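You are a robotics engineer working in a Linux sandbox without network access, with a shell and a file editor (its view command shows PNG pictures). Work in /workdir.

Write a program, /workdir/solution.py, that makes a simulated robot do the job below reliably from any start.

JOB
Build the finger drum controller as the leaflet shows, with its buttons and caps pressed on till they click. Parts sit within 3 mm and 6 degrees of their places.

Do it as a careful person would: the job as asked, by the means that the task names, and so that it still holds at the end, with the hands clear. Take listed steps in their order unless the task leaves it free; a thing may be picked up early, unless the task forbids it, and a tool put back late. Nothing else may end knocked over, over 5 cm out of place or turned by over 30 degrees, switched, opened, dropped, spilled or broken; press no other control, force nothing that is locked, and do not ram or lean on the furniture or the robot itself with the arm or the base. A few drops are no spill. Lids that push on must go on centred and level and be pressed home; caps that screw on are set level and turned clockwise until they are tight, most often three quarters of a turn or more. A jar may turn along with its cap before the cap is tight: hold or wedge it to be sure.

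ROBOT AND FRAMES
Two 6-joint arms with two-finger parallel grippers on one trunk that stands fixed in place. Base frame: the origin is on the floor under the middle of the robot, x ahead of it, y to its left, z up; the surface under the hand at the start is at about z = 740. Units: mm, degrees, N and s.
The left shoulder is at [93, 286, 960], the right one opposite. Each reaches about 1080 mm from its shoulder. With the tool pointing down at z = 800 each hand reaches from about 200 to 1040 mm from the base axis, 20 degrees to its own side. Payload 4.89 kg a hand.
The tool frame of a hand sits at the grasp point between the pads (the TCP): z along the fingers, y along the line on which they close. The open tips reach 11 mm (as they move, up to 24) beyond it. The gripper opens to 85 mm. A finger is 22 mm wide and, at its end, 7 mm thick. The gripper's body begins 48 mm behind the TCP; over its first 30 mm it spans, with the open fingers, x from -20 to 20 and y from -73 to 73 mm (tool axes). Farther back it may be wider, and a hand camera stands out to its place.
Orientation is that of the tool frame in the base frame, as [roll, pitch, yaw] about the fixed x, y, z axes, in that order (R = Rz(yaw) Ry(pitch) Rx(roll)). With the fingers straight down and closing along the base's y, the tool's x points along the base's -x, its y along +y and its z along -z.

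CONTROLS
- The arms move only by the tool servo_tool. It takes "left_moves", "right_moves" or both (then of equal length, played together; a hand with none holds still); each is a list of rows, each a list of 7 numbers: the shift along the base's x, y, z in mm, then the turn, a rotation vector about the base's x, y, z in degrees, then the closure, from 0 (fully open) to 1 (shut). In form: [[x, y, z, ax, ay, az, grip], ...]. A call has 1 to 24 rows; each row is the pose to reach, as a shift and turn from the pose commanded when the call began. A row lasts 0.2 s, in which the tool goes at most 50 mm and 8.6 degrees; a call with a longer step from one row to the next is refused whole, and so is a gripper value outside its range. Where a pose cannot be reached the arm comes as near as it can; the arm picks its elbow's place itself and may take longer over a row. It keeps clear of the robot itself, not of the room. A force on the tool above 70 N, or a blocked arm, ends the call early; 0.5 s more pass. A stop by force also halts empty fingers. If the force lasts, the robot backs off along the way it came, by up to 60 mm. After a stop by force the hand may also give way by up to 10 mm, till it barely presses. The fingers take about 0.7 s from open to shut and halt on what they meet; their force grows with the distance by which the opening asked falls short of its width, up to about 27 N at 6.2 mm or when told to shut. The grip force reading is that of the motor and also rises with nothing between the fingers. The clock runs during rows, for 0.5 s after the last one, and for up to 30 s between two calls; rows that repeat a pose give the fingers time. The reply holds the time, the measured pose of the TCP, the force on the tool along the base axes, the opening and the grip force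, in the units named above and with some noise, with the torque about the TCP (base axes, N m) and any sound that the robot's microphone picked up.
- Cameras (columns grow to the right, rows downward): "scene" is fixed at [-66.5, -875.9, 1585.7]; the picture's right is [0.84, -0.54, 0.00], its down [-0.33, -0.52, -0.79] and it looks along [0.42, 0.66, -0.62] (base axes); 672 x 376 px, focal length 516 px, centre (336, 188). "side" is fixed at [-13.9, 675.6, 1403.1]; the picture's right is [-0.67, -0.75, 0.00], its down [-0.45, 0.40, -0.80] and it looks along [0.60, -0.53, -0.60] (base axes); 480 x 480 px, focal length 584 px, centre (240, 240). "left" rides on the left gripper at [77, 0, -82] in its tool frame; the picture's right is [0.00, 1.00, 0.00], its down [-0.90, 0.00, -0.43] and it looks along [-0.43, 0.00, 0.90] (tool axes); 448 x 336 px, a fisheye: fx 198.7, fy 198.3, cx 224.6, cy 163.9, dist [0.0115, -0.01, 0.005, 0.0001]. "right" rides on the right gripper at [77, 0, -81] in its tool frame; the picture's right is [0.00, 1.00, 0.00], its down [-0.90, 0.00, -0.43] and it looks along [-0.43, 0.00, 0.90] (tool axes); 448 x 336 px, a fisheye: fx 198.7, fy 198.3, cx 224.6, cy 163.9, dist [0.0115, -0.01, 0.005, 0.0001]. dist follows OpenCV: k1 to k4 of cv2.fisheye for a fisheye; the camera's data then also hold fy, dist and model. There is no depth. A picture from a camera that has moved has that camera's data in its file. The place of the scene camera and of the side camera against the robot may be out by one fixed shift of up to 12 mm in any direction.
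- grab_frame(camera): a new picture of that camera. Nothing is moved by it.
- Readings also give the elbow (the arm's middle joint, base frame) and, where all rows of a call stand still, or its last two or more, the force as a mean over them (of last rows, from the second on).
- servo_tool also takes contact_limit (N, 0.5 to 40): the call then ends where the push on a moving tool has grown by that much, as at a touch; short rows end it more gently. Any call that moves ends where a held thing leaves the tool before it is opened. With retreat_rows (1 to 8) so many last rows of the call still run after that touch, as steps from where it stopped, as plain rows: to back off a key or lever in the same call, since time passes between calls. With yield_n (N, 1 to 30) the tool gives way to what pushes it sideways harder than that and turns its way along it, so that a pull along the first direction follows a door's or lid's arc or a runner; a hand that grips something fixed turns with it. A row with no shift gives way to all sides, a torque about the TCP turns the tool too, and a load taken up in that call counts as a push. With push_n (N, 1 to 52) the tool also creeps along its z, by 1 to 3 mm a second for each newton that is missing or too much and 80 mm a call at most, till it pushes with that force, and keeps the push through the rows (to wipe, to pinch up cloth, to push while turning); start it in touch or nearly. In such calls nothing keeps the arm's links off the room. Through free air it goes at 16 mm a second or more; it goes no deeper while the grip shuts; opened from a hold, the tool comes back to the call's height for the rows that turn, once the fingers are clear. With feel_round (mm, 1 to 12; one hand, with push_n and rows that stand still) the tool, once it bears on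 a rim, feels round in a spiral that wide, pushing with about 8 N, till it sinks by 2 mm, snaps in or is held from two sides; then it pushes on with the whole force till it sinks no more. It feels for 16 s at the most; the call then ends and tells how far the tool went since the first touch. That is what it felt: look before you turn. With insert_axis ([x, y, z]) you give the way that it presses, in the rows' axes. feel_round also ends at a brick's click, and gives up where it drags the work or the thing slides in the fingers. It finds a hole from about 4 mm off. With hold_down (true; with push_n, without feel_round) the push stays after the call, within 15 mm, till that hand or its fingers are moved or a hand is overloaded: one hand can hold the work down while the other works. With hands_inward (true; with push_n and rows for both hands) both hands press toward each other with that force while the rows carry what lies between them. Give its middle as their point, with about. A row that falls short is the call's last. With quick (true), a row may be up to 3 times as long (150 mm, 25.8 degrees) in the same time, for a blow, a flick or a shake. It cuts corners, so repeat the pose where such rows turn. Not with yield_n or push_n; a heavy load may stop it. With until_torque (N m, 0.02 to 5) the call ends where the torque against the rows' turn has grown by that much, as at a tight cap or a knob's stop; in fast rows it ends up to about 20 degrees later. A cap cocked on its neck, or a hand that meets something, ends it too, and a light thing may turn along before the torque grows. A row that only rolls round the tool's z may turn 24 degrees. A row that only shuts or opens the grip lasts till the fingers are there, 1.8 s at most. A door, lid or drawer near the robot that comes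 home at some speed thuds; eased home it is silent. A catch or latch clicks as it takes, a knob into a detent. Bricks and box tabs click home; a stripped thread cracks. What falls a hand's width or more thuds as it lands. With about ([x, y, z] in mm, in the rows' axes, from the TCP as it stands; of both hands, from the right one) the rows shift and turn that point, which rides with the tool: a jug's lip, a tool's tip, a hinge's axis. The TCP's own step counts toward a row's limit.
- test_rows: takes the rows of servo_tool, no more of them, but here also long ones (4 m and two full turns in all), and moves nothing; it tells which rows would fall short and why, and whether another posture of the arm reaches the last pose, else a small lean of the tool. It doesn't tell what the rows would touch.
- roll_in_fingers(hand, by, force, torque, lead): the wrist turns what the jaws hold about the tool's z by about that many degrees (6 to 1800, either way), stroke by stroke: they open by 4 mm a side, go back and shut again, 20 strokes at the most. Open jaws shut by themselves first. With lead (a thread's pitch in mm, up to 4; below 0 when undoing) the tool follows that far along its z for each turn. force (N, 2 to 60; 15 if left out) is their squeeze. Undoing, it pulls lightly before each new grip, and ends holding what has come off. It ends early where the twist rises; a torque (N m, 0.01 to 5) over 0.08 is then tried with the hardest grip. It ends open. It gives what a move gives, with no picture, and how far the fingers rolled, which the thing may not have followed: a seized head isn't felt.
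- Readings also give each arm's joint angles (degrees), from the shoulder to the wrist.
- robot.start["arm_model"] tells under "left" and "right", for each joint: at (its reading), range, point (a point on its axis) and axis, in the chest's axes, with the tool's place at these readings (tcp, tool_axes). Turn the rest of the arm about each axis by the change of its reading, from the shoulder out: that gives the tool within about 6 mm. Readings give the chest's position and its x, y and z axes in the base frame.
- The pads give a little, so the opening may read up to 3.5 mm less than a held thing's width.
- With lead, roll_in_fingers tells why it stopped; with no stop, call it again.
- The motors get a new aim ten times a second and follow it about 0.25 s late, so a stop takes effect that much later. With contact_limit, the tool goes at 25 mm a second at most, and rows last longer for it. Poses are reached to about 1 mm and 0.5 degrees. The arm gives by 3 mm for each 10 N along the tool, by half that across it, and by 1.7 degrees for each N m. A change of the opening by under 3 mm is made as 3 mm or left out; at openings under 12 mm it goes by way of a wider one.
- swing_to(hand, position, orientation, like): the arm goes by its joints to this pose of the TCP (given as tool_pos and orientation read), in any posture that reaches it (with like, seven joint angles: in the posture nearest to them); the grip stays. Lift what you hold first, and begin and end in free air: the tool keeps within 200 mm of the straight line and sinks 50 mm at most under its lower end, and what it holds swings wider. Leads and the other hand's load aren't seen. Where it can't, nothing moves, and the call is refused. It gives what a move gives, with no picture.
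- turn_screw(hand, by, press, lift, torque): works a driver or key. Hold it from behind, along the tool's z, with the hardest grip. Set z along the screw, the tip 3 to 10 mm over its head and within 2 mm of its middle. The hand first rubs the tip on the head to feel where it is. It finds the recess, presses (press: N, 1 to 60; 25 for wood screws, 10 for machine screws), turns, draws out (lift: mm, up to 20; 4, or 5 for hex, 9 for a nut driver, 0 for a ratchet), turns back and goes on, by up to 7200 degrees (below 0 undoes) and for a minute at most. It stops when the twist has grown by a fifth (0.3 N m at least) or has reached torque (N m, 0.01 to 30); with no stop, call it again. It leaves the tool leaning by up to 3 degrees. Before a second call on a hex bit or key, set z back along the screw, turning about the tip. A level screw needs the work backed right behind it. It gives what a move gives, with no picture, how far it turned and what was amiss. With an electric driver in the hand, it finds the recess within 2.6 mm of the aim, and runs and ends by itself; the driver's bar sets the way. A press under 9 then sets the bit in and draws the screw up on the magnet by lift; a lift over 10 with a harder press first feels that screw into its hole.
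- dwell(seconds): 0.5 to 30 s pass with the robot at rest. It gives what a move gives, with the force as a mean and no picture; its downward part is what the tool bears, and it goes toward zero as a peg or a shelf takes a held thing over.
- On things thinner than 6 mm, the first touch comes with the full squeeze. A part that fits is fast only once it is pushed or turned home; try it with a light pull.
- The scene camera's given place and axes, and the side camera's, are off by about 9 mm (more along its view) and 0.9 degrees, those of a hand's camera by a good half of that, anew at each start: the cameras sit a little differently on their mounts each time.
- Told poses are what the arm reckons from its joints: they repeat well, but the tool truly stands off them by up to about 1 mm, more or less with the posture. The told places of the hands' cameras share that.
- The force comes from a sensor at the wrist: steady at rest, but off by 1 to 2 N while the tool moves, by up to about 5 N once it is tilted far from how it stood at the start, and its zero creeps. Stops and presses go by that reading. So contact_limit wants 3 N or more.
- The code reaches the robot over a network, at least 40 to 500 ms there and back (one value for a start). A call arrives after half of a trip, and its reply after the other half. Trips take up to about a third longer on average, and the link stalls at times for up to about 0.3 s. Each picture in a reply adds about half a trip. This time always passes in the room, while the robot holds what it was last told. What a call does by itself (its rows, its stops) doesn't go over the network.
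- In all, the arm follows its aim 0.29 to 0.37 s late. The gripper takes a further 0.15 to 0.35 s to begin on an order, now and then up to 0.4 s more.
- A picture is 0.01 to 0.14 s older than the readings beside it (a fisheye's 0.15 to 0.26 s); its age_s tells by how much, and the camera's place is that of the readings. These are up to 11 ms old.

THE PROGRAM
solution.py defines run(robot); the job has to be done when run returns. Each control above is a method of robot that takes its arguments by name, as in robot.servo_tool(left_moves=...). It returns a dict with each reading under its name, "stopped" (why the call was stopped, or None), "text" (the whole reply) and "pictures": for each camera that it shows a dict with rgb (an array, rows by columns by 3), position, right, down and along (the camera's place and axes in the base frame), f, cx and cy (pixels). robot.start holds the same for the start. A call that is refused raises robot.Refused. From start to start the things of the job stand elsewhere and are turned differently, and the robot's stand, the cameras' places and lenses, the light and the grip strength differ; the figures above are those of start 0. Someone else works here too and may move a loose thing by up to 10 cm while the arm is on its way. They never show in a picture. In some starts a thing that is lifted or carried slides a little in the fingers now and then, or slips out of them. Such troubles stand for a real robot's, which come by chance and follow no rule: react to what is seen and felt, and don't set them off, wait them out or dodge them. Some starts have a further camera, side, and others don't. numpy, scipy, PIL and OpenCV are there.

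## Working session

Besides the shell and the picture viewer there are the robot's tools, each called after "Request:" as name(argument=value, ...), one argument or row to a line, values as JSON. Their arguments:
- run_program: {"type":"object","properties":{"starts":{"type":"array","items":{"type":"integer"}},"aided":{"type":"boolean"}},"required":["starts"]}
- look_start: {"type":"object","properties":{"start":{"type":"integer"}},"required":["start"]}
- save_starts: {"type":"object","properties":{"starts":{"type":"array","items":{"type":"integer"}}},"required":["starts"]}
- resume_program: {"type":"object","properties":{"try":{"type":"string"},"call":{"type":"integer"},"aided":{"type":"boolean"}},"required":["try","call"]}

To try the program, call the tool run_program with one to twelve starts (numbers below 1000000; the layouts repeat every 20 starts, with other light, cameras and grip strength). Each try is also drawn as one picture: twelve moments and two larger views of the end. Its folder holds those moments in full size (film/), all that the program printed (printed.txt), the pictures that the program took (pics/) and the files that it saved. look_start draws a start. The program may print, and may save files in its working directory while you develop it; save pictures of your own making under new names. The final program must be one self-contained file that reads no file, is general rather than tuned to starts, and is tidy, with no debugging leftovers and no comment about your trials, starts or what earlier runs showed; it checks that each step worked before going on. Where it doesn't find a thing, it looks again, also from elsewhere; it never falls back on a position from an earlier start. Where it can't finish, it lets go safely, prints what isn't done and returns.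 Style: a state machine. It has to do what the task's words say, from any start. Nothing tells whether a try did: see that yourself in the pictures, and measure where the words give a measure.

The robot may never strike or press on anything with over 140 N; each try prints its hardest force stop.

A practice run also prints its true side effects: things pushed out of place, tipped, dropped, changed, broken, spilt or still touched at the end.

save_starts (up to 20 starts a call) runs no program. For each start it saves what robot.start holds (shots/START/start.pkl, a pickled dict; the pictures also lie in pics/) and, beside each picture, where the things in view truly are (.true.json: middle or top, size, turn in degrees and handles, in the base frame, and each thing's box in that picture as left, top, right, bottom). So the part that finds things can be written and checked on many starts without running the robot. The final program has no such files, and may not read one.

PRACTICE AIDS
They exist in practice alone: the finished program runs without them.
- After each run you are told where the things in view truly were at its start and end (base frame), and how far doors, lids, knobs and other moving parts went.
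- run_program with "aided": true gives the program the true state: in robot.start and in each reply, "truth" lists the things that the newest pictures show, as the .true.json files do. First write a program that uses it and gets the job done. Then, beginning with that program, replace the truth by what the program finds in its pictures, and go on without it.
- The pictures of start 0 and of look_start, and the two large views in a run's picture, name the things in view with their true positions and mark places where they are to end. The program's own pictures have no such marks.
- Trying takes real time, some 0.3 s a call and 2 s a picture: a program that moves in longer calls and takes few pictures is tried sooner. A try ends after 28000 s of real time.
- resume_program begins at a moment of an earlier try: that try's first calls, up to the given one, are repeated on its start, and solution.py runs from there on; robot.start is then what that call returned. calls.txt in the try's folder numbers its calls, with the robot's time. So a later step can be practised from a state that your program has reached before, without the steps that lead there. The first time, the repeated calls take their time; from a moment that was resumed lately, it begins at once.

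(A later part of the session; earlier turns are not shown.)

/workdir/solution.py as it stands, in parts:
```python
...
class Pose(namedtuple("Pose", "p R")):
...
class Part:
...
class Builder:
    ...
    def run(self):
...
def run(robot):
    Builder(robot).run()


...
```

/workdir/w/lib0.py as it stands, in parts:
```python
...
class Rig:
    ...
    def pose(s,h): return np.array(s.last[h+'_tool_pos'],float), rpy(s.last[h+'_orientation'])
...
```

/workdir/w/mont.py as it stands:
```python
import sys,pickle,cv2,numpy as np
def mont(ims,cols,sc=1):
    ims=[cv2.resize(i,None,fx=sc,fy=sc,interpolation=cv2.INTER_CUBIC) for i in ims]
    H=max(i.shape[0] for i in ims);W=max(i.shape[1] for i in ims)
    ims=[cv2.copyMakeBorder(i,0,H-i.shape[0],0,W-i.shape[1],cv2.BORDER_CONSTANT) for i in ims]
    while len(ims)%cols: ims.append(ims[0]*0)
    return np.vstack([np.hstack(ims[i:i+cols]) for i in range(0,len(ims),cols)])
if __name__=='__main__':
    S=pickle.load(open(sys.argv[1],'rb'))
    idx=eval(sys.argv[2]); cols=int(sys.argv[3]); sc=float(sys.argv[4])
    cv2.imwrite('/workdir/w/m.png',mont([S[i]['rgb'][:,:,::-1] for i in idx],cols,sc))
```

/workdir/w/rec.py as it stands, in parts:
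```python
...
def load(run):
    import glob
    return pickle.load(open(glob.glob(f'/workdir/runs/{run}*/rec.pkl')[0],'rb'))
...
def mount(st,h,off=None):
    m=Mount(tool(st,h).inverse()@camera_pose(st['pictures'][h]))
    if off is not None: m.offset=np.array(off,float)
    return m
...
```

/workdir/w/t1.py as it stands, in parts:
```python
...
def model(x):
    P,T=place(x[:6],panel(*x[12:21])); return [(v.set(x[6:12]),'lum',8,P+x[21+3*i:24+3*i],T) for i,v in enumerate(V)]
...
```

```bash
cd /workdir; sed -n 1,330p src/p3.py
```

```text
# ---------------------------------------------------------------- how to take a small part

# The tool's pose on the part, the width between the pads, the opening on the way there, and what speaks against it.
Grasp = namedtuple("Grasp", "pose width opening cost")


def pads_at(point, R, bite, width):
    """The tool's pose that has this point between the pads, that far behind their tips."""
    return Pose(point - R[:, 2] * (tip_reach(width) - bite), R)


def closing_lines(part):
    """The directions, as near to level as may be, along which the fingers can close on a part; with its width."""
    model, R = part.model, part.pose.R
    if model is FADER_CAP:
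        lines = [(sign * R[:, axis], width) for axis, width in zip((1, 0), model.fit.widths) for sign in (1, -1)]
        return [(line, width) for line, width in lines if abs(line[2]) < 0.6]
    if abs(R[2, 2]) > 0.99:
        return [(rot(0, 0, yaw)[:, 1], model.fit.widths[0]) for yaw in range(0, 360, 15)]
    return [(sign * unit(np.cross(R[:, 2], UP)), model.fit.widths[0]) for sign in (1, -1)]


def grasps(arm, part, relief, leans, raises):
    """Grasps that the arm reaches with the hand clear of other things."""
    for (line, width), lean, higher in product(closing_lines(part), leans, raises):
        R = down(heading(line) - 90)
        R = swing(R[:, 1], line) @ R @ rot(0, lean, 0)
        point = part.pose([0, 0, part.model.fit.grip + higher])
        if arm.slack(pads_at(point, R, 0, width).shifted(45 * UP)) < 0:
            continue
        for bite, gap in product((6, 4, 2, 0.5), (14, 8)):
            pose = pads_at(point, R, bite, width)
            if min(arm.clearance(pose, relief, width + extra) for extra in (0, gap)) > 1.2:
                yield Grasp(pose, width, width + gap, 3 * (6 - bite) + 2 * (14 - gap) + strain(arm, pose))
                break


def strain(arm, pose):
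    """Speaks for poses well within reach, with the camera on the robot's side."""
    slack, yaw, _ = arm.posture(pose)
    return max(20 - slack, 0) + abs(yaw - heading(pose.p - arm.base) / 2) / 15


def tip_of(R):
    """The point of the shut fingertips that presses, from the TCP; and how much lower their lowest edge is."""
    side = -np.sign(R[2, 0]) * (abs(R[2, 0]) > 0.02)
    point = R @ [8 * side, 0, tip_reach(0)]
    return np.r_[point[:2], point[2] - 3 * abs(R[2, 0])]


# ---------------------------------------------------------------- the job

class State(Enum):
    FIND_KIT = auto()
    CALIBRATE = auto()
    SURVEY = auto()
    FIND_CASE = auto()
    NEXT_STEP = auto()
    TAKE_SHEET = auto()
    SEAT_SHEET = auto()
    CHECK_SHEET = auto()
    INSPECT = auto()
    TURN_OVER = auto()
    TAKE_PART = auto()
    INSERT = auto()
    PRESS = auto()
    CHECK_ALL = auto()
    RECOVER = auto()
    GIVE_UP = auto()
    FINISH = auto()
    END = auto()


class Builder:
    FAULTS_PER_STEP, TURNS_PER_STEP = 3, 5

    def __init__(self, robot):
        self.robot, self.bench = robot, Bench()
        self.left, self.right = Arm(robot, "left"), Arm(robot, "right")
        self.arm = self.right
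        self.todo = list(STEPS)
        self.faults, self.turns = Counter(), Counter()
        self.calibrated, self.parked = set(), set()
        self.part = self.grasp = self.place = self.origin = None
        self.survey_due, self.case_due = True, False

    def run(self):
        state = State.FIND_KIT
        while state is not State.END:
            try:
                state = getattr(self, state.name.lower())()
            except (Fault, self.robot.Refused, np.linalg.LinAlgError) as fault:
                print(f"{state.name}: {fault}")
                self.faults[len(self.todo)] += 1
                if state in (State.GIVE_UP, State.FINISH):
                    state = State.END
                else:
                    state = State.RECOVER if self.faults[len(self.todo)] < self.FAULTS_PER_STEP else State.GIVE_UP
        if self.todo:
            print("Not done:", ", ".join(step.model.name for step in self.todo))
        else:
            print("The controller is built.")

    # -------- shared by the states

    @property
    def step(self):
        return self.todo[0]

    @property
    def doubt(self):
        """How often the present step has gone wrong."""
        return self.faults[len(self.todo)]

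    def park(self, arm):
        if arm not in self.parked:
            arm.travel(Pose(np.array([400, 1.2 * arm.base[1], 1000]), down(0)), self.bench.relief(), 85)
            self.parked.add(arm)

    def use(self, arm):
        self.park(self.left if arm is self.right else self.right)
        self.parked.discard(arm)
        self.arm = arm
        return arm

    def nearest_arms(self, point):
        return sorted((self.left, self.right), key=lambda arm: norm(point - arm.base) - 60 * (arm is self.arm))

    def look_round(self, target, distance, sides, lean=0):
        relief = self.bench.relief()
        home = heading(target - self.arm.base) / 2
        return [self.arm.look(target, distance, relief, home + side, lean) for side in sides]

    def seek(self, arm, model, z):
        """Finds a large part roughly, looking from one place after another."""
        self.use(arm)
        known = self.bench.large.get(model)
        inward = -np.sign(arm.base[1])
        places = [(600, arm.base[1] + inward * y) for y in (200, 380, 20)] + [(450, arm.base[1] + inward * 250)]
        for x, y in ([np.minimum(known.p[:2] - [90, 0], [620, 2000])] if known else []) + places:
            arm.travel(Pose(np.array([x, y, 960.0]), down(0, 10)), self.bench.relief(), 85)
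            view = arm.picture()
            match = locate(model, [view], level(x + 70, y, z), 270, range(0, 360, 6))
            log("seek", model.name, match.pose.p, match.pose.yaw, match.quality)
            if match.quality > 0.33:
                self.bench.place(model, match.pose)
                return
        raise Fault(f"the {model.name} is not in sight")

    def look_down_on(self, model):
        return self.look_round(self.bench.large[model].p, 200, (0, 50), -20)

    def measure(self, model, views):
        """Finds a large part near where it was, and takes its exact pose."""
        bench, guess = self.bench, self.bench.large[model]
        edges = bench.edges(model)
        spread = (5, 5, 1, 0.003, 0.003, 3) if model is CASE else (5, 5, 10, 5, 5, 3)
        pose, agreeing = fit_edges(edges, views, guess, spread, (6, 3, 2, 2))
        if agreeing < 0.7 or norm(pose.p - guess.p) > 3 or model is CASE and not bench.inside:
            rough = locate(model, views, level(*guess.p, guess.yaw), 120, range(0, 360, 6)).pose
            if model is CASE:
                pins_hidden = bench.inside and abs(wrap(rough.yaw - guess.yaw)) > 90
                rough = level(*rough.p[:2], guess.p[2], rough.yaw + 180 * bool(pins_hidden))
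            pose, agreeing = fit_edges(edges, views, rough, spread, (4, 3, 2, 2))
        log("measure", model.name, pose.p, pose.yaw, tilt_of(pose.R), agreeing)
        if agreeing < 0.5:
            self.seek(self.arm, model, guess.p[2])
            raise Fault(f"the {model.name} was not where it had been")
        bench.place(model, pose)
        return pose

    def close_on(self, model, grasp, part_pose):
        """Down onto a part, shut, and up with it."""
        arm = self.arm
        if arm.lower(grasp.pose.p[2], limit=5, rate=2) and arm.tool.p[2] > grasp.pose.p[2] + 2:
            raise Fault(f"the fingers met something over the {model.name}")
        arm.grip(0)
        if not arm.holds(grasp.width):
            raise Fault(f"the fingers closed to {arm.opening} mm, not on the {model.name}")
        arm.load = Part(model, arm.tool.inverse() @ part_pose)
        log("hold", arm.load.pose.p, arm.opening)
        self.grasp = grasp
        arm.rise(45)
        self.check_hold()

    def check_hold(self):
        if not self.arm.holds(self.grasp.width):
            raise Fault(f"the {self.arm.load.model.name} is no longer held as it was taken")

    def let_go(self, opening, rise=45):
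        self.arm.grip(opening)
        self.arm.load = None
        self.arm.rise(rise)

    # -------- getting to know the table

    def find_kit(self):
        z = self.bench.board_z
        for arm, model, height in ((self.left, PANEL, SHEETS[PANEL].laid_out), (self.right, CASE, CASE_HEIGHT),
                                   (self.right, CIRCUIT, SHEETS[CIRCUIT].laid_out)):
            if model not in self.bench.large:
                self.seek(arm, model, z + height)
        return State.CALIBRATE

    def calibrate(self):
        """Each hand's camera is calibrated on a flat part; a light touch on that part gives its true height."""
        for arm, model in ((self.right, CIRCUIT), (self.left, PANEL)):
            if arm in self.calibrated:
                continue
            self.use(arm)
            guess, relief = self.bench.large.pop(model), self.bench.relief()
            relief.add(guess(model.points) + 35 * UP)
            sides = ((0, -25, 0, 175), (0, 10, 0, 230), (90, -10, 0, 190), (0, -10, 20, 190), (-90, -10, 0, 190))
            views = [arm.look(guess.p, distance, relief, yaw, lean, roll) for yaw, lean, roll, distance in sides]
            offset, pose, agreeing = calibrate(model, views, guess, 10)
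            log("calibrate", offset, pose.p, pose.yaw, agreeing)
            if agreeing < 0.7:
                raise Fault(f"the pictures of the {model.name} do not agree")
            spot = pose(SHEETS[model].bare) + tip_reach(0) * UP
            arm.travel(Pose(spot + 45 * UP, down(0)), relief, 0)
            arm.move(Pose(spot + 7 * UP, down(0)))
            if not arm.lower(spot[2] - 6):
                raise Fault(f"the {model.name} is not felt where it is seen")
            felt = level(*pose.p[:2], arm.tool.p[2] - tip_reach(0), pose.yaw)
            arm.rise(55)
            if abs(felt.p[2] - pose.p[2]) > 4:
                raise Fault(f"the {model.name} is felt at another height than it is seen")
            arm.mount.offset, self.bench.large[model], agreeing = calibrate(model, views, felt, 0.05)
            log("calibrate", arm.mount.offset, felt.p, agreeing)
            self.calibrated.add(arm)
        self.bench.rails = self.bench.large[PANEL]
        self.bench.board_z = np.mean([self.bench.large[model].p[2] - SHEETS[model].laid_out for model in SHEETS])
        case = self.bench.large[CASE]
        self.bench.large[CASE] = level(*case.p[:2], self.bench.board_z + CASE_HEIGHT, case.yaw)
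        return State.SURVEY

    def survey(self):
        """Looks over the whole table for the project board and the small parts."""
        bench = self.bench
        board = bench.board
        if board is None:
            ends = [bench.large[model].p for model in (PANEL, CIRCUIT)]
            board = level(*np.mean(ends, 0)[:2], bench.board_z, heading(ends[1] - ends[0]))
            board = board.shifted(board.R @ [0, -47, 0])
        rows = (-150,) if self.doubt < 2 else (-230, 30)
        views = []
        for arm in sorted((self.left, self.right), key=lambda arm: arm is not self.arm):
            self.use(arm)
            for x, y in product((370, 220, 70), rows):
                target = board([-np.sign(arm.base[1]) * x, y + 30 * (self.doubt % 2), 0])
                views.append(arm.look(target, 260, bench.relief(), 0, -15))
        if bench.board is None:
            matcher = Matcher(BOARD, views, board.p, 70, 3)
            best = best_of(matcher.match(rot(0, 0, yaw) @ board.R, bench.board_z) for yaw in range(-9, 10, 3))
            best = matcher.polish(best, [(0, 0, 1.5, 0)])
            log("board", best.pose.p, best.pose.yaw, best.quality)
            if best.quality < 0.02:
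                raise Fault("the project board's edges are not in sight")
            bench.board = best.pose
        bench.loose = []
        bench.scan(views, bench.board([0, -110, 0]), 560)
        wanted = Counter(step.model for step in self.todo if step.model not in SHEETS)
        if wanted - Counter(part.model for part in bench.loose) and PANEL in bench.inside:
            case = bench.large[CASE].p
            bench.scan(self.look_round(case, 200, (-40, 40), -10), case, 150, on_panel=True)
        log("survey", *[f"\n   {p.model.name} {p.pose.p.round()} {tilt_of(p.pose.R):.0f}" for p in bench.loose])
        self.survey_due = False
        return State.NEXT_STEP

    def find_case(self):
        self.use(self.nearest_arms(self.bench.large[CASE].p)[0])
        self.measure(CASE, self.look_round(self.bench.large[CASE].p, 240, (0, 50), -20))
        self.case_due = False
        return State.NEXT_STEP

    def next_step(self):
        if len(self.calibrated) < 2:
            return State.FIND_KIT
        if self.case_due:
            return State.FIND_CASE
        if self.survey_due:
            return State.SURVEY
        if not self.todo:
            return State.CHECK_ALL
        return State.TAKE_SHEET if self.step.model in SHEETS else State.INSPECT

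    # -------- circuit board and top panel

    def sheet_home(self, model):
        case = self.bench.large[CASE]
        return case @ level(0, 0, SHEETS[model].home)

    def sheet_grasp(self, arm, model):
        """The best grasp on a flat part with which this arm also reaches its place in the case, or None."""
        sheet, pose, home = SHEETS[model], self.bench.large[model], self.sheet_home(model)
        options = []
        for yaw, lean in product((0, 180), (0, 10, -10, 20, -20)):
            hold = pads_at(np.array(sheet.grip, float) + UP * abs(lean) / 5, down(yaw, lean), 0, sheet.width)
            ends = [(pose @ hold).shifted(60 * UP), (home @ hold).shifted(60 * UP)]
            if min(arm.slack(end) for end in ends) > 0:
                cost = abs(lean) * 2 + sum(strain(arm, end) for end in ends)
                options.append(Grasp(hold, sheet.width, sheet.width + 16, cost))
        return min(options, key=lambda grasp: grasp.cost, default=None)

    def take_sheet(self):
        model, bench = self.step.model, self.bench
        arms = [arm for arm in self.nearest_arms(bench.large[model].p) if self.sheet_grasp(arm, model)]
        if not arms:
            raise Fault(f"no arm reaches both the {model.name} and the case")
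        arm = self.use(arms[0])
        self.measure(CASE, self.look_down_on(CASE))
        pose = self.measure(model, self.look_down_on(model))
        if self.seated(model, pose):
            return State.CHECK_SHEET
        grasp = self.sheet_grasp(arm, model)
        if grasp is None:
            raise Fault(f"the {model.name} is out of this arm's reach")
        arm.travel((pose @ grasp.pose).shifted(45 * UP), bench.relief(), grasp.opening)
        pose, agreeing = fit_edges(model.edges, [arm.picture()], pose, (5, 5, 0.5, 0.3, 0.3, 2), (4, 2, 2))
        log("before grasp", pose.p, pose.yaw, agreeing)
        if agreeing < 0.5:
            raise Fault(f"the {model.name} has been moved")
        arm.move((pose @ grasp.pose).shifted(20 * UP))
        self.close_on(model, grasp._replace(pose=pose @ grasp.pose), pose)
        self.origin = bench.large.pop(model)
        return State.SEAT_SHEET

    def seated(self, model, pose):
```

```bash
cd /workdir; sed -n 330,700p src/p3.py; cat src/dev.py; cat w/rec.py
```

```text
    def seated(self, model, pose):
        off = self.sheet_home(model).inverse() @ pose
        log("seated?", off.p, rotvec(off.R))
        return norm(off.p[:2]) < 2.5 and abs(off.p[2]) < 1.5 and tilt_of(off.R) < 1 and abs(off.yaw) < 2

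    def sheet_in_hand(self):
        """From one picture, renews the held part's pose in the fingers and, close to it, the case's."""
        arm, load = self.arm, self.arm.load
        self.check_hold()
        view = arm.picture()
        expected = view.tool @ load.pose
        pose, agreeing = fit_edges(load.model.edges, [view], expected, reaches=(4, 2, 2))
        if agreeing < 0.65:
            pivot = arm.tool([0, 0, tip_reach(0) - 6])
            turns = [rot(*arm.tool.R[:, 1] * angle) for angle in (0, -5, 5, -12, 12)]
            guesses = [Pose(pivot + R @ (expected.p - pivot) - UP * sunk, R @ expected.R) for R in turns for sunk in (0, 5)]
            pose, agreeing = max((fit_edges(load.model.edges, [view], guess, reaches=(12, 6, 3, 2, 2))
                                  for guess in guesses), key=lambda fit: fit[1])
        log("in hand", pose.p - expected.p, rotvec(pose.R @ expected.R.T), agreeing)
        if agreeing < 0.45:
            raise Fault(f"the {load.model.name} is not seen in the hand")
        load.pose = view.tool.inverse() @ pose
        if self.bench.covers(CASE, pose.p, -60) and pose.p[2] < self.bench.large[CASE].p[2] + 4:
            view.hide(pose(outline_of(load.model) + 3 * UP))
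            case, agreeing = fit_edges(CASE.edges, [view], self.bench.large[CASE], FLAT_SPREAD, (4, 2, 2))
            log("   case", case.p - self.bench.large[CASE].p, case.yaw - self.bench.large[CASE].yaw, agreeing)
            if agreeing > 0.6:
                self.bench.place(CASE, case)
        return pose

    def seat_sheet(self):
        arm, model = self.arm, self.step.model
        above = SHEETS[model].entry + 12

        def tool_at(height):
            return self.sheet_home(model).shifted(height * UP) @ arm.load.pose.inverse()

        self.sheet_in_hand()
        arm.travel(tool_at(above), self.bench.relief())
        for _ in range(4):
            self.sheet_in_hand()
            arm.move(tool_at(above - 6))
            if not arm.lower(tool_at(11).p[2], rate=2):
                self.sheet_in_hand()
                arm.move(tool_at(9))
                arm.lower(tool_at(-2).p[2])
            pose = self.sheet_in_hand()
            if not self.seated(model, pose):
                arm.feel_in(2, 8)
                pose = self.sheet_in_hand()
            if self.seated(model, pose):
                self.let_go(self.grasp.opening)
                self.bench.large[model] = pose
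                return State.CHECK_SHEET
            arm.rise(tool_at(above).p[2] - arm.aim.p[2])
        raise Fault(f"the {model.name} does not go in")

    def check_sheet(self):
        model = self.step.model
        views = self.look_down_on(CASE)
        self.measure(CASE, views)
        if not self.seated(model, self.measure(model, views)):
            raise Fault(f"the {model.name} does not lie flat in its place")
        home, pose = self.sheet_home(model), self.bench.large[model]
        self.bench.large[model] = level(*pose.p[:2], (home.p[2] + pose.p[2]) / 2, pose.yaw)
        self.todo.pop(0)
        return State.NEXT_STEP

    # -------- buttons and caps

    def part_home(self, step, yaw=0):
        return self.bench.large[PANEL] @ level(*step.place, step.model.fit.home, yaw)

    def inspect(self):
        """Picks a part for this step, takes a close look at it and decides what to do with it."""
        bench, model = self.bench, self.step.model
        slot = self.part_home(self.step).p
        parts = [part for part in bench.loose if part.model is model]
        if not parts:
            self.survey_due = True
            raise Fault(f"no {model.name} is in sight")
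        chosen = self.part if self.part in parts else min(
            parts, key=lambda part: 3 * tilt_of(part.pose.R) + norm(part.pose.p - slot))
        where = chosen.pose.p
        self.use(self.nearest_arms((where + slot) / 2 + (where - slot) / 4)[0])
        on_panel = bool(bench.covers(CASE, where, 0))
        views = self.look_round(where, 165, (45, -45), 5)
        bench.scan(views, where, 60, on_panel)
        near = [part for part in bench.loose if part.model is model and norm(part.pose.p - where) < 35]
        if not near:
            self.survey_due = True
            raise Fault(f"the {model.name} is no longer where it was")
        part = self.part = min(near, key=lambda part: norm(part.pose.p - where))
        if not part.upright or model is FADER_CAP:
            views += self.look_round(part.pose.p, 165, (-135 * np.sign(self.arm.base[1]),), 5)
            part.pose = bench.recognise(model, views, part.pose.p).pose
        matcher = Matcher(model, views, part.pose.p, 7, 0.6)
        resting = matcher.polish(matcher.match(part.pose.R, part.pose.p[2]), [(0, 0, 6, 0)])
        askew = matcher.polish(resting, [(0, 0, 0, 3), (10, 0, 0, 0), (0, 10, 0, 0), (0, 0, 6, 0)], (1, 1, 0.4))
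        change = askew.pose @ resting.pose.inverse()
        leaning = askew.score > 1.12 * resting.score and (
            tilt_of(change.R) > 12 or abs(askew.pose.p[2] - resting.pose.p[2]) > 3)
        part.pose = askew.pose if leaning else resting.pose
        log("inspect", model.name, part.pose.p, tilt_of(part.pose.R), part.pose.yaw, resting.quality, askew.quality,
            tilt_of(change.R), leaning)
        return State.TAKE_PART if part.upright else State.TURN_OVER

    def take(self, grasp):
        """Takes the chosen part, after a last look from just above it."""
        arm, part = self.arm, self.part
        clear = part.pose(part.model.points)[:, 2].max() + 12 - grasp.pose(hand_points(grasp.opening))[:, 2].min()
        arm.travel(grasp.pose.shifted(clear * UP), self.bench.relief(), grasp.opening)
        match = Matcher(part.model, [arm.picture()], part.pose.p, 7, 0.5).match(part.pose.R, part.pose.p[2])
        shift = match.pose.p - part.pose.p
        log("take", grasp.width, grasp.opening, grasp.cost, shift, match.quality)
        if match.quality < LEAST_QUALITY or norm(shift) > 4:
            raise Fault(f"the {part.model.name} has been moved")
        grasp = grasp._replace(pose=grasp.pose.shifted(shift))
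        arm.move(grasp.pose.shifted((clear - 6) * UP))
        self.close_on(part.model, grasp, match.pose)
        self.bench.loose.remove(part)

    def take_part(self):
        part, relief = self.part, self.bench.relief(self.part)
        yaws = (0, 180) if part.model is FADER_CAP else range(0, 360, 15)
        sunk = part.model.fit.entry - part.model.fit.home - 7
        for arm in sorted((self.left, self.right), key=lambda arm: arm is not self.arm):
            options = []
            for lean in (0, 8, 16, 24):
                for grasp in sorted(grasps(arm, part, relief, [lean], (0, 3)), key=lambda grasp: grasp.cost)[:4]:
                    hold = part.pose.inverse() @ grasp.pose
                    for place in (self.part_home(self.step, yaw) for yaw in yaws):
                        tool = place @ hold
                        if (arm.slack(tool.shifted(35 * UP)) > 0
                                and arm.clearance(tool.shifted(sunk * UP), relief, grasp.width + 10) > 1):
                            off_line = abs(tool.R[:, 1] @ self.bench.large[PANEL].R[:, 1])
                            cost = grasp.cost + lean + 10 * off_line + strain(arm, tool.shifted(35 * UP))
                            options.append((cost, grasp, place))
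            if options:
                _, grasp, place = min(options, key=lambda option: option[0])
                self.place = wrap(place.yaw - self.bench.large[PANEL].yaw)
                self.use(arm)
                self.take(grasp)
                return State.INSERT
        return State.TURN_OVER

    def free_spots(self, relief):
        """Places on the project board with room round them; those in front of the case come first."""
        spots = self.bench.board(box(range(-340, 341, 20), range(-115, 101, 20), [0]))
        ring = np.vstack([drum(0, 0, radius, 0) for radius in range(0, 49, 8)])
        spots = spots[relief.at(spots[:, None] + ring).max(1) < self.bench.board_z + 1]
        return spots[np.argsort(norm(spots - self.bench.large[CASE].p + [150, 0, 0], axis=1))][::3]

    def set_down_pose(self, arm, model, hold, opening, lean, relief):
        """The tool's pose for setting a part down on a free spot with the hand at this lean, or None."""
        options = []
        for yaw in range(-165, 180, 30):
            R = down(yaw, lean)
            part = Pose(np.zeros(3), R) @ hold
            lowest = part(model.points)[:, 2].min()
            top = part.R[:, 2]
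            lying = abs(top[2]) < 0.7
            for rank, spot in enumerate(self.spots):
                pose = Pose(spot - np.r_[part.p[:2], lowest], R)
                again = pads_at(spot + 60 * UP, down(heading(-top), 25), 0, 0)
                if (min(arm.slack(pose), arm.slack(pose.shifted(70 * UP))) > 5 and (not lying or arm.slack(again) > 20)
                        and arm.clearance(pose, relief, opening) > 1.2
                        and arm.clearance(pose.shifted(UP), relief, opening + 16) > 1.2):
                    options.append((rank / 4 + strain(arm, pose) + lying * strain(arm, again), pose))
                    break
        return min(options, key=lambda option: option[0], default=(0, None))[1]

    def set_down(self, pose):
        arm = self.arm
        arm.travel(pose.shifted(45 * UP), self.bench.relief())
        self.check_hold()
        arm.move(pose.shifted(14 * UP))
        arm.lower(pose.p[2] - 1.5, rate=1.2)
        self.part = Part(arm.load.model, arm.tool @ arm.load.pose)
        self.let_go(self.grasp.width + 12, 60)
        self.bench.loose.append(self.part)

    def turn_over(self):
        """Sets a part down elsewhere, turned towards upright by as much as one grasp allows."""
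        self.turns[len(self.todo)] += 1
        if self.turns[len(self.todo)] > self.TURNS_PER_STEP:
            return State.GIVE_UP
        part, relief = self.part, self.bench.relief(self.part)
        self.spots = self.free_spots(relief)
        options = []
        for arm in (self.left, self.right):
            for grasp in grasps(arm, part, relief, (28, 20, 10, 0, -15), (0, 2.5, 5)):
                hold = grasp.pose.inverse() @ part.pose
                now = np.degrees(np.arcsin(-grasp.pose.R[2, 0]))
                upright = np.degrees(np.arctan2(-hold.R[0, 2], -hold.R[2, 2]))
                flat = upright - 90 * np.sign(upright)
                if -68 < upright < 30:
                    rank, lean = 0, upright
                elif tilt_of(part.pose.R) > 135 and -68 < flat < 0:
                    rank, lean = 1, flat
                else:
                    rank, lean = 2, now
                higher = (part.pose.inverse()(grasp.pose([0, 0, 20])))[2]
                options.append((100 * rank + grasp.cost + abs(lean) / 3 + 25 * (arm is not self.arm), arm, grasp, hold, lean))
        for _, arm, grasp, hold, lean in sorted(options, key=lambda option: option[0]):
            level_hand = Pose(np.zeros(3), down(0, lean))
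            if level_hand(hand_points(grasp.width))[:, 2].min() < (level_hand @ hold)(part.model.points)[:, 2].min() + 1.3:
                continue
            pose = self.set_down_pose(arm, part.model, hold, grasp.width, lean, relief)
            if pose:
                log("turn over", arm.side, lean, pose.p, heading(-pose.R[:, 0]))
                self.use(arm)
                self.take(grasp)
                self.set_down(pose)
                return State.NEXT_STEP
        self.part = None
        self.survey_due = True
        raise Fault(f"no way to take the {part.model.name}")

    def align(self):
        """From one picture, renews the panel's pose and that of the part in the fingers."""
        arm, load, bench = self.arm, self.arm.load, self.bench
        self.check_hold()
        view = arm.picture()
        expected = view.tool @ load.pose
        match = Matcher(load.model, [view], expected.p, 8, 0.5).match(expected.R, expected.p[2])
        view.hide(expected(load.model.points))
        panel, agreeing = fit_edges(bench.edges(PANEL), [view], bench.large[PANEL], (3, 3, 0.5, 0.02, 0.02, 0.7), (6, 3, 2, 2))
        shift = view.tool.R.T @ (match.pose.p - expected.p)
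        log("align panel", panel.p - bench.large[PANEL].p, wrap(panel.yaw - bench.large[PANEL].yaw), agreeing,
            "part", shift, match.quality)
        if agreeing < 0.35:
            self.case_due = True
            raise Fault("the top panel is not where it was")
        if match.quality < 0.2 or abs(shift[0]) > 2.5:
            raise Fault(f"the {load.model.name} has slipped in the fingers")
        panel = level(*panel.p, panel.yaw)
        bench.place(CASE, panel @ bench.large[PANEL].inverse() @ bench.large[CASE])
        load.pose = Pose(load.pose.p * [1, 0, 1] + [shift[0], 0, 0], load.pose.R)

    def insert(self):
        arm, fit = self.arm, self.step.model.fit
        entry = fit.entry - fit.home

        def tool_at(height):
            return self.part_home(self.step, self.place).shifted(height * UP) @ arm.load.pose.inverse()

        relief = self.bench.relief()
        arm.travel(tool_at(max(entry + 10, 22 + fit.top - fit.home + 8 * (entry > 12))), relief)
        for _ in range(3):
            arm.move(tool_at(entry + 8))
            self.align()
            deepest = next((height for height in np.arange(-1, entry - 6, 0.5)
                            if arm.clearance(tool_at(height), relief, self.grasp.width + 10) > 1.2), entry - 6)
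            arm.move(tool_at(entry + 3.5))
            arm.lower(tool_at(deepest).p[2])
            height = arm.tool.p[2] - tool_at(0).p[2]
            log("lowered", height, deepest, entry)
            if height > entry - 5:
                arm.feel_in(4, 10)
                height = arm.tool.p[2] - tool_at(0).p[2]
                log("felt", height, arm.tool.p - tool_at(0).p)
            self.check_hold()
            if height < entry - 5:
                self.part = Part(arm.load.model, self.part_home(self.step, self.place))
                self.let_go(self.grasp.width + 8, fit.top + 14)
                return State.PRESS
            arm.rise(8)
        raise Fault(f"the {self.step.model.name} does not go onto its place")

    def press(self):
        arm, part = self.arm, self.part
        top = part.pose([0, 0, part.model.fit.top])
        home = Pose(top - tip_of(arm.aim.R), arm.aim.R)
        arm.grip(0)
        arm.move(home.shifted(9 * UP))
        for force in (12, 22, 30):
            arm.lower(home.p[2] - 14, limit=force)
            proud = arm.tool.p[2] - home.p[2]
            log("pressed", force, proud, arm.clicks)
            arm.move(home.shifted(max(proud + 4, 5) * UP))
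            if abs(proud) < (1.5 if arm.clicks else 0.6) or abs(proud) > 5:
                break
        arm.rise(25)
        clicked, arm.clicks = arm.clicks, 0
        if abs(proud) > (1.5 if clicked else 0.9):
            self.survey_due = True
            raise Fault(f"the {part.model.name} stands {proud:.1f} mm off its height")
        self.bench.mounted.append(part)
        self.todo.pop(0)
        return State.NEXT_STEP

    # -------- the end, and trouble

    def check_all(self):
        case = self.bench.large[CASE].p
        self.use(self.nearest_arms(case)[0])
        views = self.look_round(case, 210, (-40, 40), -10)
        for part in self.bench.mounted:
            match = Matcher(part.model, views, part.pose.p, 6, 0.7).match(part.pose.R, part.pose.p[2])
            log("check", part.model.name, match.pose.p - part.pose.p, match.quality)
        return State.FINISH

    def recover(self):
        """Frees the hand without dropping anything, and goes on from what is seen."""
        arm = self.arm
        arm.grip(85 * (1 - arm.closure))
        if arm.load and arm.opening > 5:
            self.put_back()
        else:
            if arm.load:
                self.bench.large.setdefault(arm.load.model, self.origin) if arm.load.model in SHEETS else None
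                self.survey_due = True
            elif arm.closure == 1 and arm.opening > 5:
                arm.grip(min(arm.opening + 10, 85))
            arm.load = None
            arm.rise(max(860 - arm.aim.p[2], 2))
        return State.NEXT_STEP

    def put_back(self):
        arm, model = self.arm, self.arm.load.model
        arm.rise(max(850 - arm.aim.p[2], 2))
        self.grasp = self.grasp._replace(width=arm.opening)
        relief = self.bench.relief()
        if model in SHEETS:
            pose = self.origin @ arm.load.pose.inverse()
            arm.travel(pose.shifted(45 * UP), relief)
            arm.lower(pose.p[2] - 2, rate=2)
            self.let_go(arm.opening + 16)
            self.bench.large[model] = self.origin
            return
        self.spots = self.free_spots(relief)
        lean = np.degrees(np.arcsin(-arm.aim.R[2, 0]))
        pose = self.set_down_pose(arm, model, arm.load.pose, arm.opening, lean, relief)
        if pose is None:
            raise Fault(f"no room to set the {model.name} down")
        self.set_down(pose)

    def give_up(self):
        if self.arm.load:
            try:
                self.put_back()
            except (Fault, self.robot.Refused):
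                self.arm.lower(self.arm.aim.p[2] - 130, rate=2)
                self.let_go(self.arm.opening + 12, 90)
        return State.FINISH

    def finish(self):
        for arm in (self.arm, self.left, self.right):
            self.park(arm)
        return State.END


def run(robot):
    Builder(robot).run()


# ---- development only
import pickle, time
np.set_printoptions(suppress=True, linewidth=200, precision=2)
_REC = []
def log(*a):
    print(" ", *[("%.2f" % x if isinstance(x, (float, np.floating)) else x) for x in a], file=_LOG, flush=True)
class _Rec:
    def __init__(s, r): s.r = r; s.start = r.start; s.Refused = r.Refused; s.n = 0
    def __getattr__(s, name):
        def f(**kw):
            s.n += 1
            r = getattr(s.r, name)(**kw); _REC.append((name, kw, r))
            ex = [l[:160] for l in r['text'].split('\n') if not l.startswith(('left_', 'right_', 'chest', 't:', 'stops so', 'left joints', 'right joints')) and name != 'grab_frame']
            if ex:
                h = 'left' if 'left_moves' in kw else 'right'
                log('   #%d' % s.n, r[h + '_tool_pos'], r[h + '_wrist_force'], r[h + '_opening'], *['TOUCH' if 'changed by as much' in l else l for l in ex])
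            return r
        return f
def run(robot):
    global _LOG
    _LOG = open('log.txt', 'w')
    rec = _Rec(robot); b = Builder(rec); t0 = time.process_time()
    for st in State:
        def wrapf(f, nm):
            def g():
                log('== %s #%d cpu %.0f' % (nm, rec.n, time.process_time() - t0))
                try: return f()
                except Exception as e: log('!!!!', repr(e)); raise
            return g
        if st is not State.END: setattr(b, st.name.lower(), wrapf(getattr(b, st.name.lower()), st.name))
    try: b.run()
    finally: pickle.dump((robot.start, _REC), open('rec.pkl', 'wb'))
import sys,pickle
sys.path.insert(0,'/workdir'); sys.path.insert(0,'/workdir/w')
from solution import *
from mont import mont
def load(run):
    import glob
    return pickle.load(open(glob.glob(f'/workdir/runs/{run}*/rec.pkl')[0],'rb'))
def show(R,a,b,name=None):
    for i in range(a,b+1):
        n,kw,r=R[i-1]
        if n=='grab_frame':
            print(i,'pic',kw['camera'],[(t['name'][:9],t['centre'],t['yaw'],t['tilt']) for t in r.get('truth',[]) if name and any(w in t['name'] for w in name.split(','))])
        else:
            h='left' if 'left_moves' in kw else 'right'; rows=kw[h+'_moves']
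            print(i,h[0],len(rows),np.round(rows[-1],1),*[f'{k[:4]}={v}' for k,v in kw.items() if 'moves' not in k],'->',r[h+'_tool_pos'],r[h+'_orientation'],'F',r[h+'_wrist_force'],r[h+'_opening'],'STOP' if r['stopped'] else '')
def pics(R,idx,cols=4,sc=1):
    cv2.imwrite('/workdir/w/m.png',mont([list(R[i-1][2]['pictures'].values())[0]['rgb'][:,:,::-1] for i in idx],cols,sc))
if __name__=='__main__':
    st,R=load(sys.argv[1]); a,b=int(sys.argv[2]),int(sys.argv[3]); show(R,a,b,sys.argv[4] if len(sys.argv)>4 else None)
    idx=[i for i in range(a,b+1) if R[i-1][0]=='grab_frame']
    if idx: pics(R,idx[:12],min(4,len(idx)))
def tool(r,h): return Pose(np.array(r[h+'_tool_pos'],float),Rotation.from_euler('xyz',r[h+'_orientation'],degrees=True).as_matrix())
def mount(st,h,off=None):
    m=Mount(tool(st,h).inverse()@camera_pose(st['pictures'][h]))
    if off is not None: m.offset=np.array(off,float)
    return m
def view(R,i,m):
    j=i-1
    while R[j][0]=='grab_frame': j-=1
    h=R[i-1][1]['camera']
    return View(R[i-1][2]['pictures'][h],m,R[j][2][h+'_opening'])
```

```bash
cd /workdir; ls runs | tail -15; ls runs/018_start41; cat runs/018_start41/log.txt | sed -n '/TURN_OVER/,$p' | head -120
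```

```text
015_start25
016_start25
017_start25
018_start20
018_start22
018_start26
018_start27
018_start28
018_start29
018_start30
018_start32
018_start33
018_start34
018_start38
018_start41
calls.txt
film
film.png
log.txt
pics
printed.txt
rec.pkl
solution.py
  == TURN_OVER #182 cpu 75
  turn over right -62.00 [ 556.44 -217.64  776.25] 15.00
  take 29 43 10.25 [-0.22  0.02  0.  ] 0.65
  hold [-4.93 -1.17 21.35] 28.80
     #194 [557.2, -217.9, 776.5] [-1.1, 1.8, 0.2] 28.80 TOUCH
  == NEXT_STEP #196 cpu 75
  == INSPECT #196 cpu 75
  inspect blue button [ 541.58 -221.3   762.3 ] 0.00 -1.50 0.64 0.71 0.00 False
  == TAKE_PART #200 cpu 77
  take 29 43 0.25 [-0.3   0.04  0.  ] 0.68
  hold [ 0.23 -0.33 23.8 ] 28.80
  == INSERT #206 cpu 79
  align panel [ 0.11 -0.1  -0.05] 0.36 1.00 part [-0.14  1.23 -0.  ] 0.47
  lowered 2.39 2.00 14.70
  == PRESS #213 cpu 79
     #216 [658.7, 66.7, 818.5] [-0.6, 0.0, 1.5] 0.00 heard: snap TOUCH
  pressed 12 1.57 1
     #218 [658.8, 66.8, 818.3] [-0.3, 0.4, 1.3] 0.00 TOUCH
  pressed 22 1.37 1
  == NEXT_STEP #220 cpu 79
  == INSPECT #220 cpu 79
  inspect red button [419.03 122.67 753.8 ] 77.00 94.50 0.62 0.65 4.47 False
  == TURN_OVER #227 cpu 82
  turn over left -62.00 [554.28 174.12 776.25] -15.00
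  take 29 43 12.58 [ 0.4  -0.15  0.  ] 0.64
  hold [-4.43 -0.4  20.58] 28.80
     #237 [553.9, 173.5, 776.5] [2.7, -2.7, 0.6] 28.80 TOUCH
  == NEXT_STEP #239 cpu 83
  == INSPECT #239 cpu 83
  inspect red button [538.58 177.97 762.3 ] 0.00 0.00 0.68 0.71 0.00 False
  == TAKE_PART #243 cpu 85
  take 29 43 0.11 [-0.42  0.42  0.  ] 0.71
  hold [-0.06  0.31 23.6 ] 28.80
  == INSERT #249 cpu 86
  align panel [0.02 0.01 0.55] -0.42 0.97 part [-0.77  0.06  0.01] 0.51
  lowered 1.74 1.50 14.70
  == PRESS #256 cpu 87
     #259 [647.1, 19.6, 817.8] [-0.4, -1.0, 0.1] 0.00 heard: snap TOUCH
  pressed 12 0.34 1
  == NEXT_STEP #261 cpu 87
  == INSPECT #261 cpu 87
  inspect yellow button [447.01 314.45 753.3 ] 180.00 0.00 0.63 0.66 0.00 False
  == TURN_OVER #267 cpu 90
  turn over left -0.00 [540.   -21.76 774.81] -15.00
  take 29 43 0.49 [-0.59 -0.    0.  ] 0.75
  hold [ 0.16  0.32 12.3 ] 28.80
     #276 [540.7, -21.7, 774.8] [0.3, -0.5, -0.6] 28.80 TOUCH
  == NEXT_STEP #278 cpu 97
  == INSPECT #278 cpu 97
  inspect yellow button [540.84 -21.28 762.3 ] 180.00 0.00 0.61 0.64 5.65 False
  == TURN_OVER #284 cpu 100
  turn over left -0.00 [540.   -21.76 774.81] -15.00
  take 29 43 0.42 [-0.06 -0.26  0.  ] 0.77
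  hold [-0.74 -0.66 11.7 ] 28.80
     #293 [540.2, -21.7, 774.1] [0.7, -0.6, -0.9] 28.80 TOUCH
  == NEXT_STEP #295 cpu 107
  == INSPECT #295 cpu 107
  inspect yellow button [540.72 -21.9  762.3 ] 180.00 7.50 0.62 0.65 5.65 False
  == TURN_OVER #301 cpu 110
  turn over left -0.00 [540.   -21.76 774.81] -15.00
  take 29 43 0.42 [-0.13 -0.02  0.  ] 0.76
  hold [ 0.01  0.11 12.7 ] 28.80
     #310 [540.0, -21.6, 774.9] [0.1, -1.3, -0.3] 28.80 TOUCH
  == NEXT_STEP #312 cpu 117
  == INSPECT #312 cpu 117
  inspect yellow button [540.51 -21.31 762.3 ] 180.00 0.00 0.63 0.66 5.65 False
  == TURN_OVER #318 cpu 121
  turn over left -0.00 [540.   -21.76 774.81] -15.00
  take 29 43 0.42 [-0.46 -0.1   0.  ] 0.76
  hold [-0.34  0.04 13.4 ] 29.20
     #327 [540.0, -22.1, 775.2] [0.7, -0.8, -0.9] 29.20 TOUCH
  == NEXT_STEP #329 cpu 129
  == INSPECT #329 cpu 129
  inspect yellow button [540.91 -21.39 762.3 ] 180.00 0.00 0.61 0.64 5.65 False
  == TURN_OVER #335 cpu 131
  turn over left -0.00 [540.   -21.76 774.81] -15.00
  take 29 43 0.42 [-0.29  0.08  0.  ] 0.76
  hold [-0.44 -0.63 12.2 ] 28.80
     #344 [540.0, -21.7, 774.5] [0.4, -1.0, -0.3] 28.80 TOUCH
  == NEXT_STEP #346 cpu 138
  == INSPECT #346 cpu 138
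  inspect yellow button [540.68 -20.96 762.3 ] 180.00 0.00 0.62 0.65 5.65 False
  == TURN_OVER #352 cpu 141
  == GIVE_UP #352 cpu 141
  == FINISH #352 cpu 141
```

```bash
cd /workdir; cat > w/replay.py <<'E'
"""replay(run, n): the run's own program fed with its recorded replies, stopped before call n+1; gives module, builder, records"""
import sys,pickle,glob,importlib.util,os
class Stop(BaseException): pass
def replay(run,n,src=None):
    d=glob.glob(f'/workdir/runs/{run}*')[0]
    spec=importlib.util.spec_from_file_location('sol',src or d+'/solution.py'); S=importlib.util.module_from_spec(spec); sys.modules['sol']=S; spec.loader.exec_module(S)
    S._LOG=open(os.devnull,'w')
    st,R=pickle.load(open(d+'/rec.pkl','rb'))
    class Rob:
        start=st; i=0
        class Refused(Exception): pass
        def __getattr__(s,name):
            def f(**kw):
                if s.i>=n: raise Stop()
                s.i+=1
                assert R[s.i-1][0]==name,(s.i,name)
                return R[s.i-1][2]
            return f
    b=S.Builder(Rob())
    try: b.run()
    except Stop: pass
    S._LOG=sys.stdout
    return S,b,R
def dump(S,b,path):
    names={id(m):m.name for m in [S.CASE,S.PANEL,S.CIRCUIT,S.BOARD]+S.SMALL_PARTS}
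    def P(p): return None if p is None else (p.p,p.R)
    bn=b.bench
    pickle.dump(dict(board_z=bn.board_z,board=P(bn.board),rails=P(bn.rails),large={m.name:P(p) for m,p in bn.large.items()},
      loose=[(p.model.name,P(p.pose)) for p in bn.loose],mounted=[(p.model.name,P(p.pose)) for p in bn.mounted],
      part=b.part and (b.part.model.name,P(b.part.pose)),todo=len(b.todo),start=b.robot.start,
      arms={a.side:(P(a.aim),P(a.mount.place),a.mount.offset,a.mount.balance,a.reading,a.closure) for a in (b.left,b.right)},arm=b.arm.side),open(path,'wb'))
def restore(S,path):
    d=pickle.load(open(path,'rb')); M={m.name:m for m in [S.CASE,S.PANEL,S.CIRCUIT,S.BOARD]+S.SMALL_PARTS}
    class Rob:
        start=d['start']
        class Refused(Exception): pass
    b=S.Builder(Rob()); bn=b.bench; P=lambda p: p and S.Pose(*p); S._LOG=sys.stdout
    bn.board_z,bn.board,bn.rails=d['board_z'],P(d['board']),P(d['rails'])
    bn.large={M[k]:P(v) for k,v in d['large'].items()}
    bn.loose=[S.Part(M[k],P(v)) for k,v in d['loose']]; bn.mounted=[S.Part(M[k],P(v)) for k,v in d['mounted']]
    if d['part']:
        b.part=next((p for p in bn.loose if (p.pose.p==d['part'][1][0]).all()),S.Part(M[d['part'][0]],P(d['part'][1])))
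    b.todo=b.todo[len(b.todo)-d['todo']:]
    for a in (b.left,b.right):
        aim,pl,a.mount.offset,a.mount.balance,a.reading,a.closure=d['arms'][a.side]; a.aim=P(aim); a.mount.place=P(pl)
    b.arm=getattr(b,d['arm']); b.calibrated={b.left,b.right}
    return b
if __name__=='__main__':
    S,b,R=replay(sys.argv[1],int(sys.argv[2])); os.makedirs('/workdir/w/st',exist_ok=True); dump(S,b,f'/workdir/w/st/{sys.argv[1]}_{sys.argv[2]}.pkl')
E
(python3 w/replay.py 018_start41 284 > /dev/null 2>&1 &) ; for s in 28 29 38 20; do echo "=========== $s"; grep -n -A14 -m1 '!!!!' runs/018_start$s/log.txt | cut -c1-170 | head -0; grep -E '!!!!|survey|^   [a-z]|inspect|turn over' runs/018_start$s/log.txt | cut -c1-150 | tail -42; done
```

```text
=========== 28
  survey 
   yellow button [480. 560. 762.] 0 
   blue button [402. 342. 753.] 0 
   blue button [437. 394. 754.] 77 
   red button [365. 245. 753.] 0 
   yellow button [525. 162. 762.] 0 
   red button [540. 284. 762.] 0 
   fader cap [ 484. -166.  756.] 0 
   encoder cap [377. 160. 748.] 0 
   encoder cap [504.  -6. 757.] 0 
   encoder cap [380. -47. 748.] 0 
   encoder cap [506. -89. 757.] 0
  inspect red button [541.14 285.21 762.25] 0.00 3.00 0.63 0.69 4.00 False
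  inspect yellow button [525.67 162.2  762.25] 0.00 -1.50 0.66 0.69 0.00 False
  inspect blue button [401.53 341.32 753.25] 0.00 7.50 0.64 0.66 0.00 False
  inspect blue button [437.31 393.56 753.75] 77.00 -91.50 0.55 0.61 4.00 False
  turn over left -62.00 [509.36 392.27 776.21] -15.00
  inspect blue button [493.63 396.94 762.25] 0.00 6.00 0.66 0.70 4.00 False
  !!!! Fault("the left arm's move ended early: stopped in row 4 (left hand): the held thing left the tool; the commanded pose is now the measured one"
  survey 
   yellow button [481. 560. 762.] 0 
   blue button [471. 399. 762.] 180 
   red button [365. 245. 753.] 0 
   fader cap [ 484. -167.  756.] 0 
   encoder cap [377. 160. 748.] 0 
   encoder cap [504.  -6. 757.] 0 
   encoder cap [506. -89. 757.] 0 
   encoder cap [380. -47. 748.] 0
  inspect blue button [470.71 399.42 762.25] 180.00 4.50 0.63 0.67 4.00 False
  turn over left -0.00 [514.1  176.4  774.76] -15.00
  inspect blue button [515.29 176.03 762.25] 180.00 12.00 0.57 0.61 4.00 False
  turn over left -0.00 [514.1  176.4  774.76] -15.00
  inspect blue button [514.8  177.39 762.25] 180.00 -3.00 0.58 0.61 0.00 False
  turn over left -0.00 [514.1  176.4  774.76] -15.00
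  inspect blue button [514.52 177.14 762.25] 180.00 7.50 0.59 0.62 0.00 False
  turn over left -0.00 [514.1  176.4  774.76] -15.00
  inspect blue button [514.6  176.13 762.25] 180.00 9.00 0.59 0.61 0.00 False
=========== 29
  survey 
   red button [551. 339. 762.] 0 
   yellow button [425. 415. 753.] 0 
   yellow button [415. 514. 753.] 0 
   blue button [504. 462. 762.] 0 
   red button [410. 250. 753.] 0 
   blue button [473. 261. 753.] 0 
   fader cap [ 506. -204.  755.] 0 
   encoder cap [534. 120. 757.] 0 
   encoder cap [467.  18. 748.] 0 
   encoder cap [ 550. -239.  749.] 90 
   encoder cap [544. -95. 757.] 0
  inspect red button [551.69 339.02 761.55] 0.00 9.00 0.71 0.74 0.00 False
  inspect yellow button [424.43 414.68 752.55] 0.00 4.50 0.74 0.76 0.00 False
  inspect blue button [473.19 260.99 752.55] 0.00 -3.00 0.63 0.66 4.00 False
  inspect blue button [503.99 461.64 761.55] 0.00 9.00 0.68 0.72 4.00 False
  inspect red button [408.81 250.02 752.55] 0.00 -1.50 0.70 0.72 0.00 False
  inspect yellow button [414.61 513.97 752.55] 0.00 -3.00 0.73 0.75 0.00 False
  inspect encoder cap [534.21 121.25 756.55] 0.00 9.00 0.60 0.60 0.00 False
  inspect encoder cap [466.43  18.66 747.55] 0.00 -3.00 0.60 0.60 4.00 False
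  !!!! Fault("the left arm's move ended early: stopped in row 13 (left hand): the held thing left the tool; the commanded pose is now the measured one
  survey 
   fader cap [ 506. -203.  755.] 0 
   encoder cap [549. 117. 758.] 90 
   encoder cap [ 551. -239.  749.] 90 
   encoder cap [544. -95. 757.] 0
  inspect encoder cap [544.27 -95.09 756.55] 0.00 10.50 0.56 0.56 4.00 False
  !!!! Fault('the encoder cap stands 2.0 mm off its height')
  survey 
   fader cap [ 506. -203.  755.] 0 
   encoder cap [ 550. -238.  749.] 90 
   encoder cap [550. 116. 758.] 90 
   encoder cap [751. 194. 788.] 0
  inspect encoder cap [750.33 193.46 788.1 ] 0.00 0.00 0.45 0.56 4.00 False
  !!!! Fault('the encoder cap stands -1.7 mm off its height')
=========== 38
  survey 
   red button [635. 189. 762.] 0 
   red button [642. 237. 762.] 0 
   yellow button [504. 362. 753.] 0 
   blue button [564. 173. 753.] 0 
   blue button [488. 240. 753.] 0 
   yellow button [512.  99. 753.] 0 
   fader cap [ 588. -257.  747.] 0 
   encoder cap [525. -20. 748.] 0 
   encoder cap [ 678. -387.  749.] 90 
   encoder cap [ 521. -179.  748.] 0 
   encoder cap [694. -27. 757.] 0
  inspect red button [635.85 188.51 762.3 ] 0.00 -4.50 0.67 0.73 4.00 False
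  inspect yellow button [511.31  98.82 753.3 ] 0.00 -1.50 0.71 0.75 4.00 False
  inspect blue button [564.2  173.79 753.3 ] 0.00 -3.00 0.66 0.70 4.00 False
  inspect blue button [487.35 239.82 753.3 ] 0.00 -3.00 0.67 0.72 4.00 False
  inspect red button [642.35 236.12 762.3 ] 0.00 -4.50 0.70 0.74 4.00 False
  inspect yellow button [503.21 362.67 753.3 ] 0.00 6.00 0.71 0.74 4.00 False
  inspect encoder cap [693.88 -27.55 757.3 ] 0.00 6.00 0.52 0.53 4.00 False
  inspect encoder cap [525.51 -21.73 748.3 ] 0.00 -6.00 0.55 0.55 4.00 False
  inspect encoder cap [ 520.43 -179.38  748.3 ] 0.00 -1.50 0.56 0.59 0.00 False
  !!!! Fault("the right arm's move ended early: stopped in row 15 (right hand): the held thing left the tool; the commanded pose is now the measured o
  survey 
   fader cap [ 588. -257.  747.] 0 
   encoder cap [ 678. -386.  749.] 90 
   encoder cap [685. -39. 758.] 90
  !!!! Fault('the encoder cap is no longer where it was')
  survey 
   fader cap [ 588. -257.  747.] 0 
   encoder cap [ 678. -386.  749.] 90 
   encoder cap [859. 110. 791.] 90
  !!!! Fault('the encoder cap is no longer where it was')
=========== 20
  survey 
   red button [398. 210. 753.] 0 
   red button [343. 381. 753.] 0 
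   yellow button [477. 366. 762.] 0 
   yellow button [479. 443. 762.] 0 
   blue button [439. 282. 762.] 0 
   blue button [483. 186. 762.] 0 
   fader cap [ 496. -331.  746.] 90 
   encoder cap [498. -39. 757.] 0 
   encoder cap [445.  18. 757.] 0 
   encoder cap [ 487. -187.  757.] 0
  inspect red button [397.06 210.34 752.85] 0.00 0.00 0.63 0.68 0.00 False
  inspect yellow button [477.8  366.84 761.85] 0.00 6.00 0.65 0.70 0.00 False
  inspect blue button [483.67 187.2  761.85] 0.00 0.00 0.61 0.66 4.00 False
  inspect blue button [438.78 282.15 761.85] 0.00 -4.50 0.60 0.65 0.00 False
  inspect red button [342.11 381.67 752.85] 0.00 10.50 0.63 0.67 4.00 False
  inspect yellow button [480.03 443.58 761.85] 0.00 0.00 0.68 0.73 4.00 False
  inspect encoder cap [497.63 -38.52 756.85] 0.00 -7.50 0.52 0.52 4.00 False
  inspect encoder cap [444.64  18.34 756.85] 0.00 6.00 0.50 0.51 6.00 False
  inspect encoder cap [ 487.14 -186.88  756.85] 0.00 -6.00 0.57 0.58 0.00 False
  !!!! Fault('no encoder cap is in sight')
  survey 
   fader cap [ 496. -331.  746.] 90
  !!!! Fault('no encoder cap is in sight')
  survey 
   fader cap [ 496. -332.  746.] 90 
   encoder cap [ 603. -333.  748.] 0
  inspect encoder cap [ 602.2  -332.67  747.85] 0.00 1.50 0.70 0.70 0.00 False
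  !!!! Fault('the encoder cap has been moved')
```

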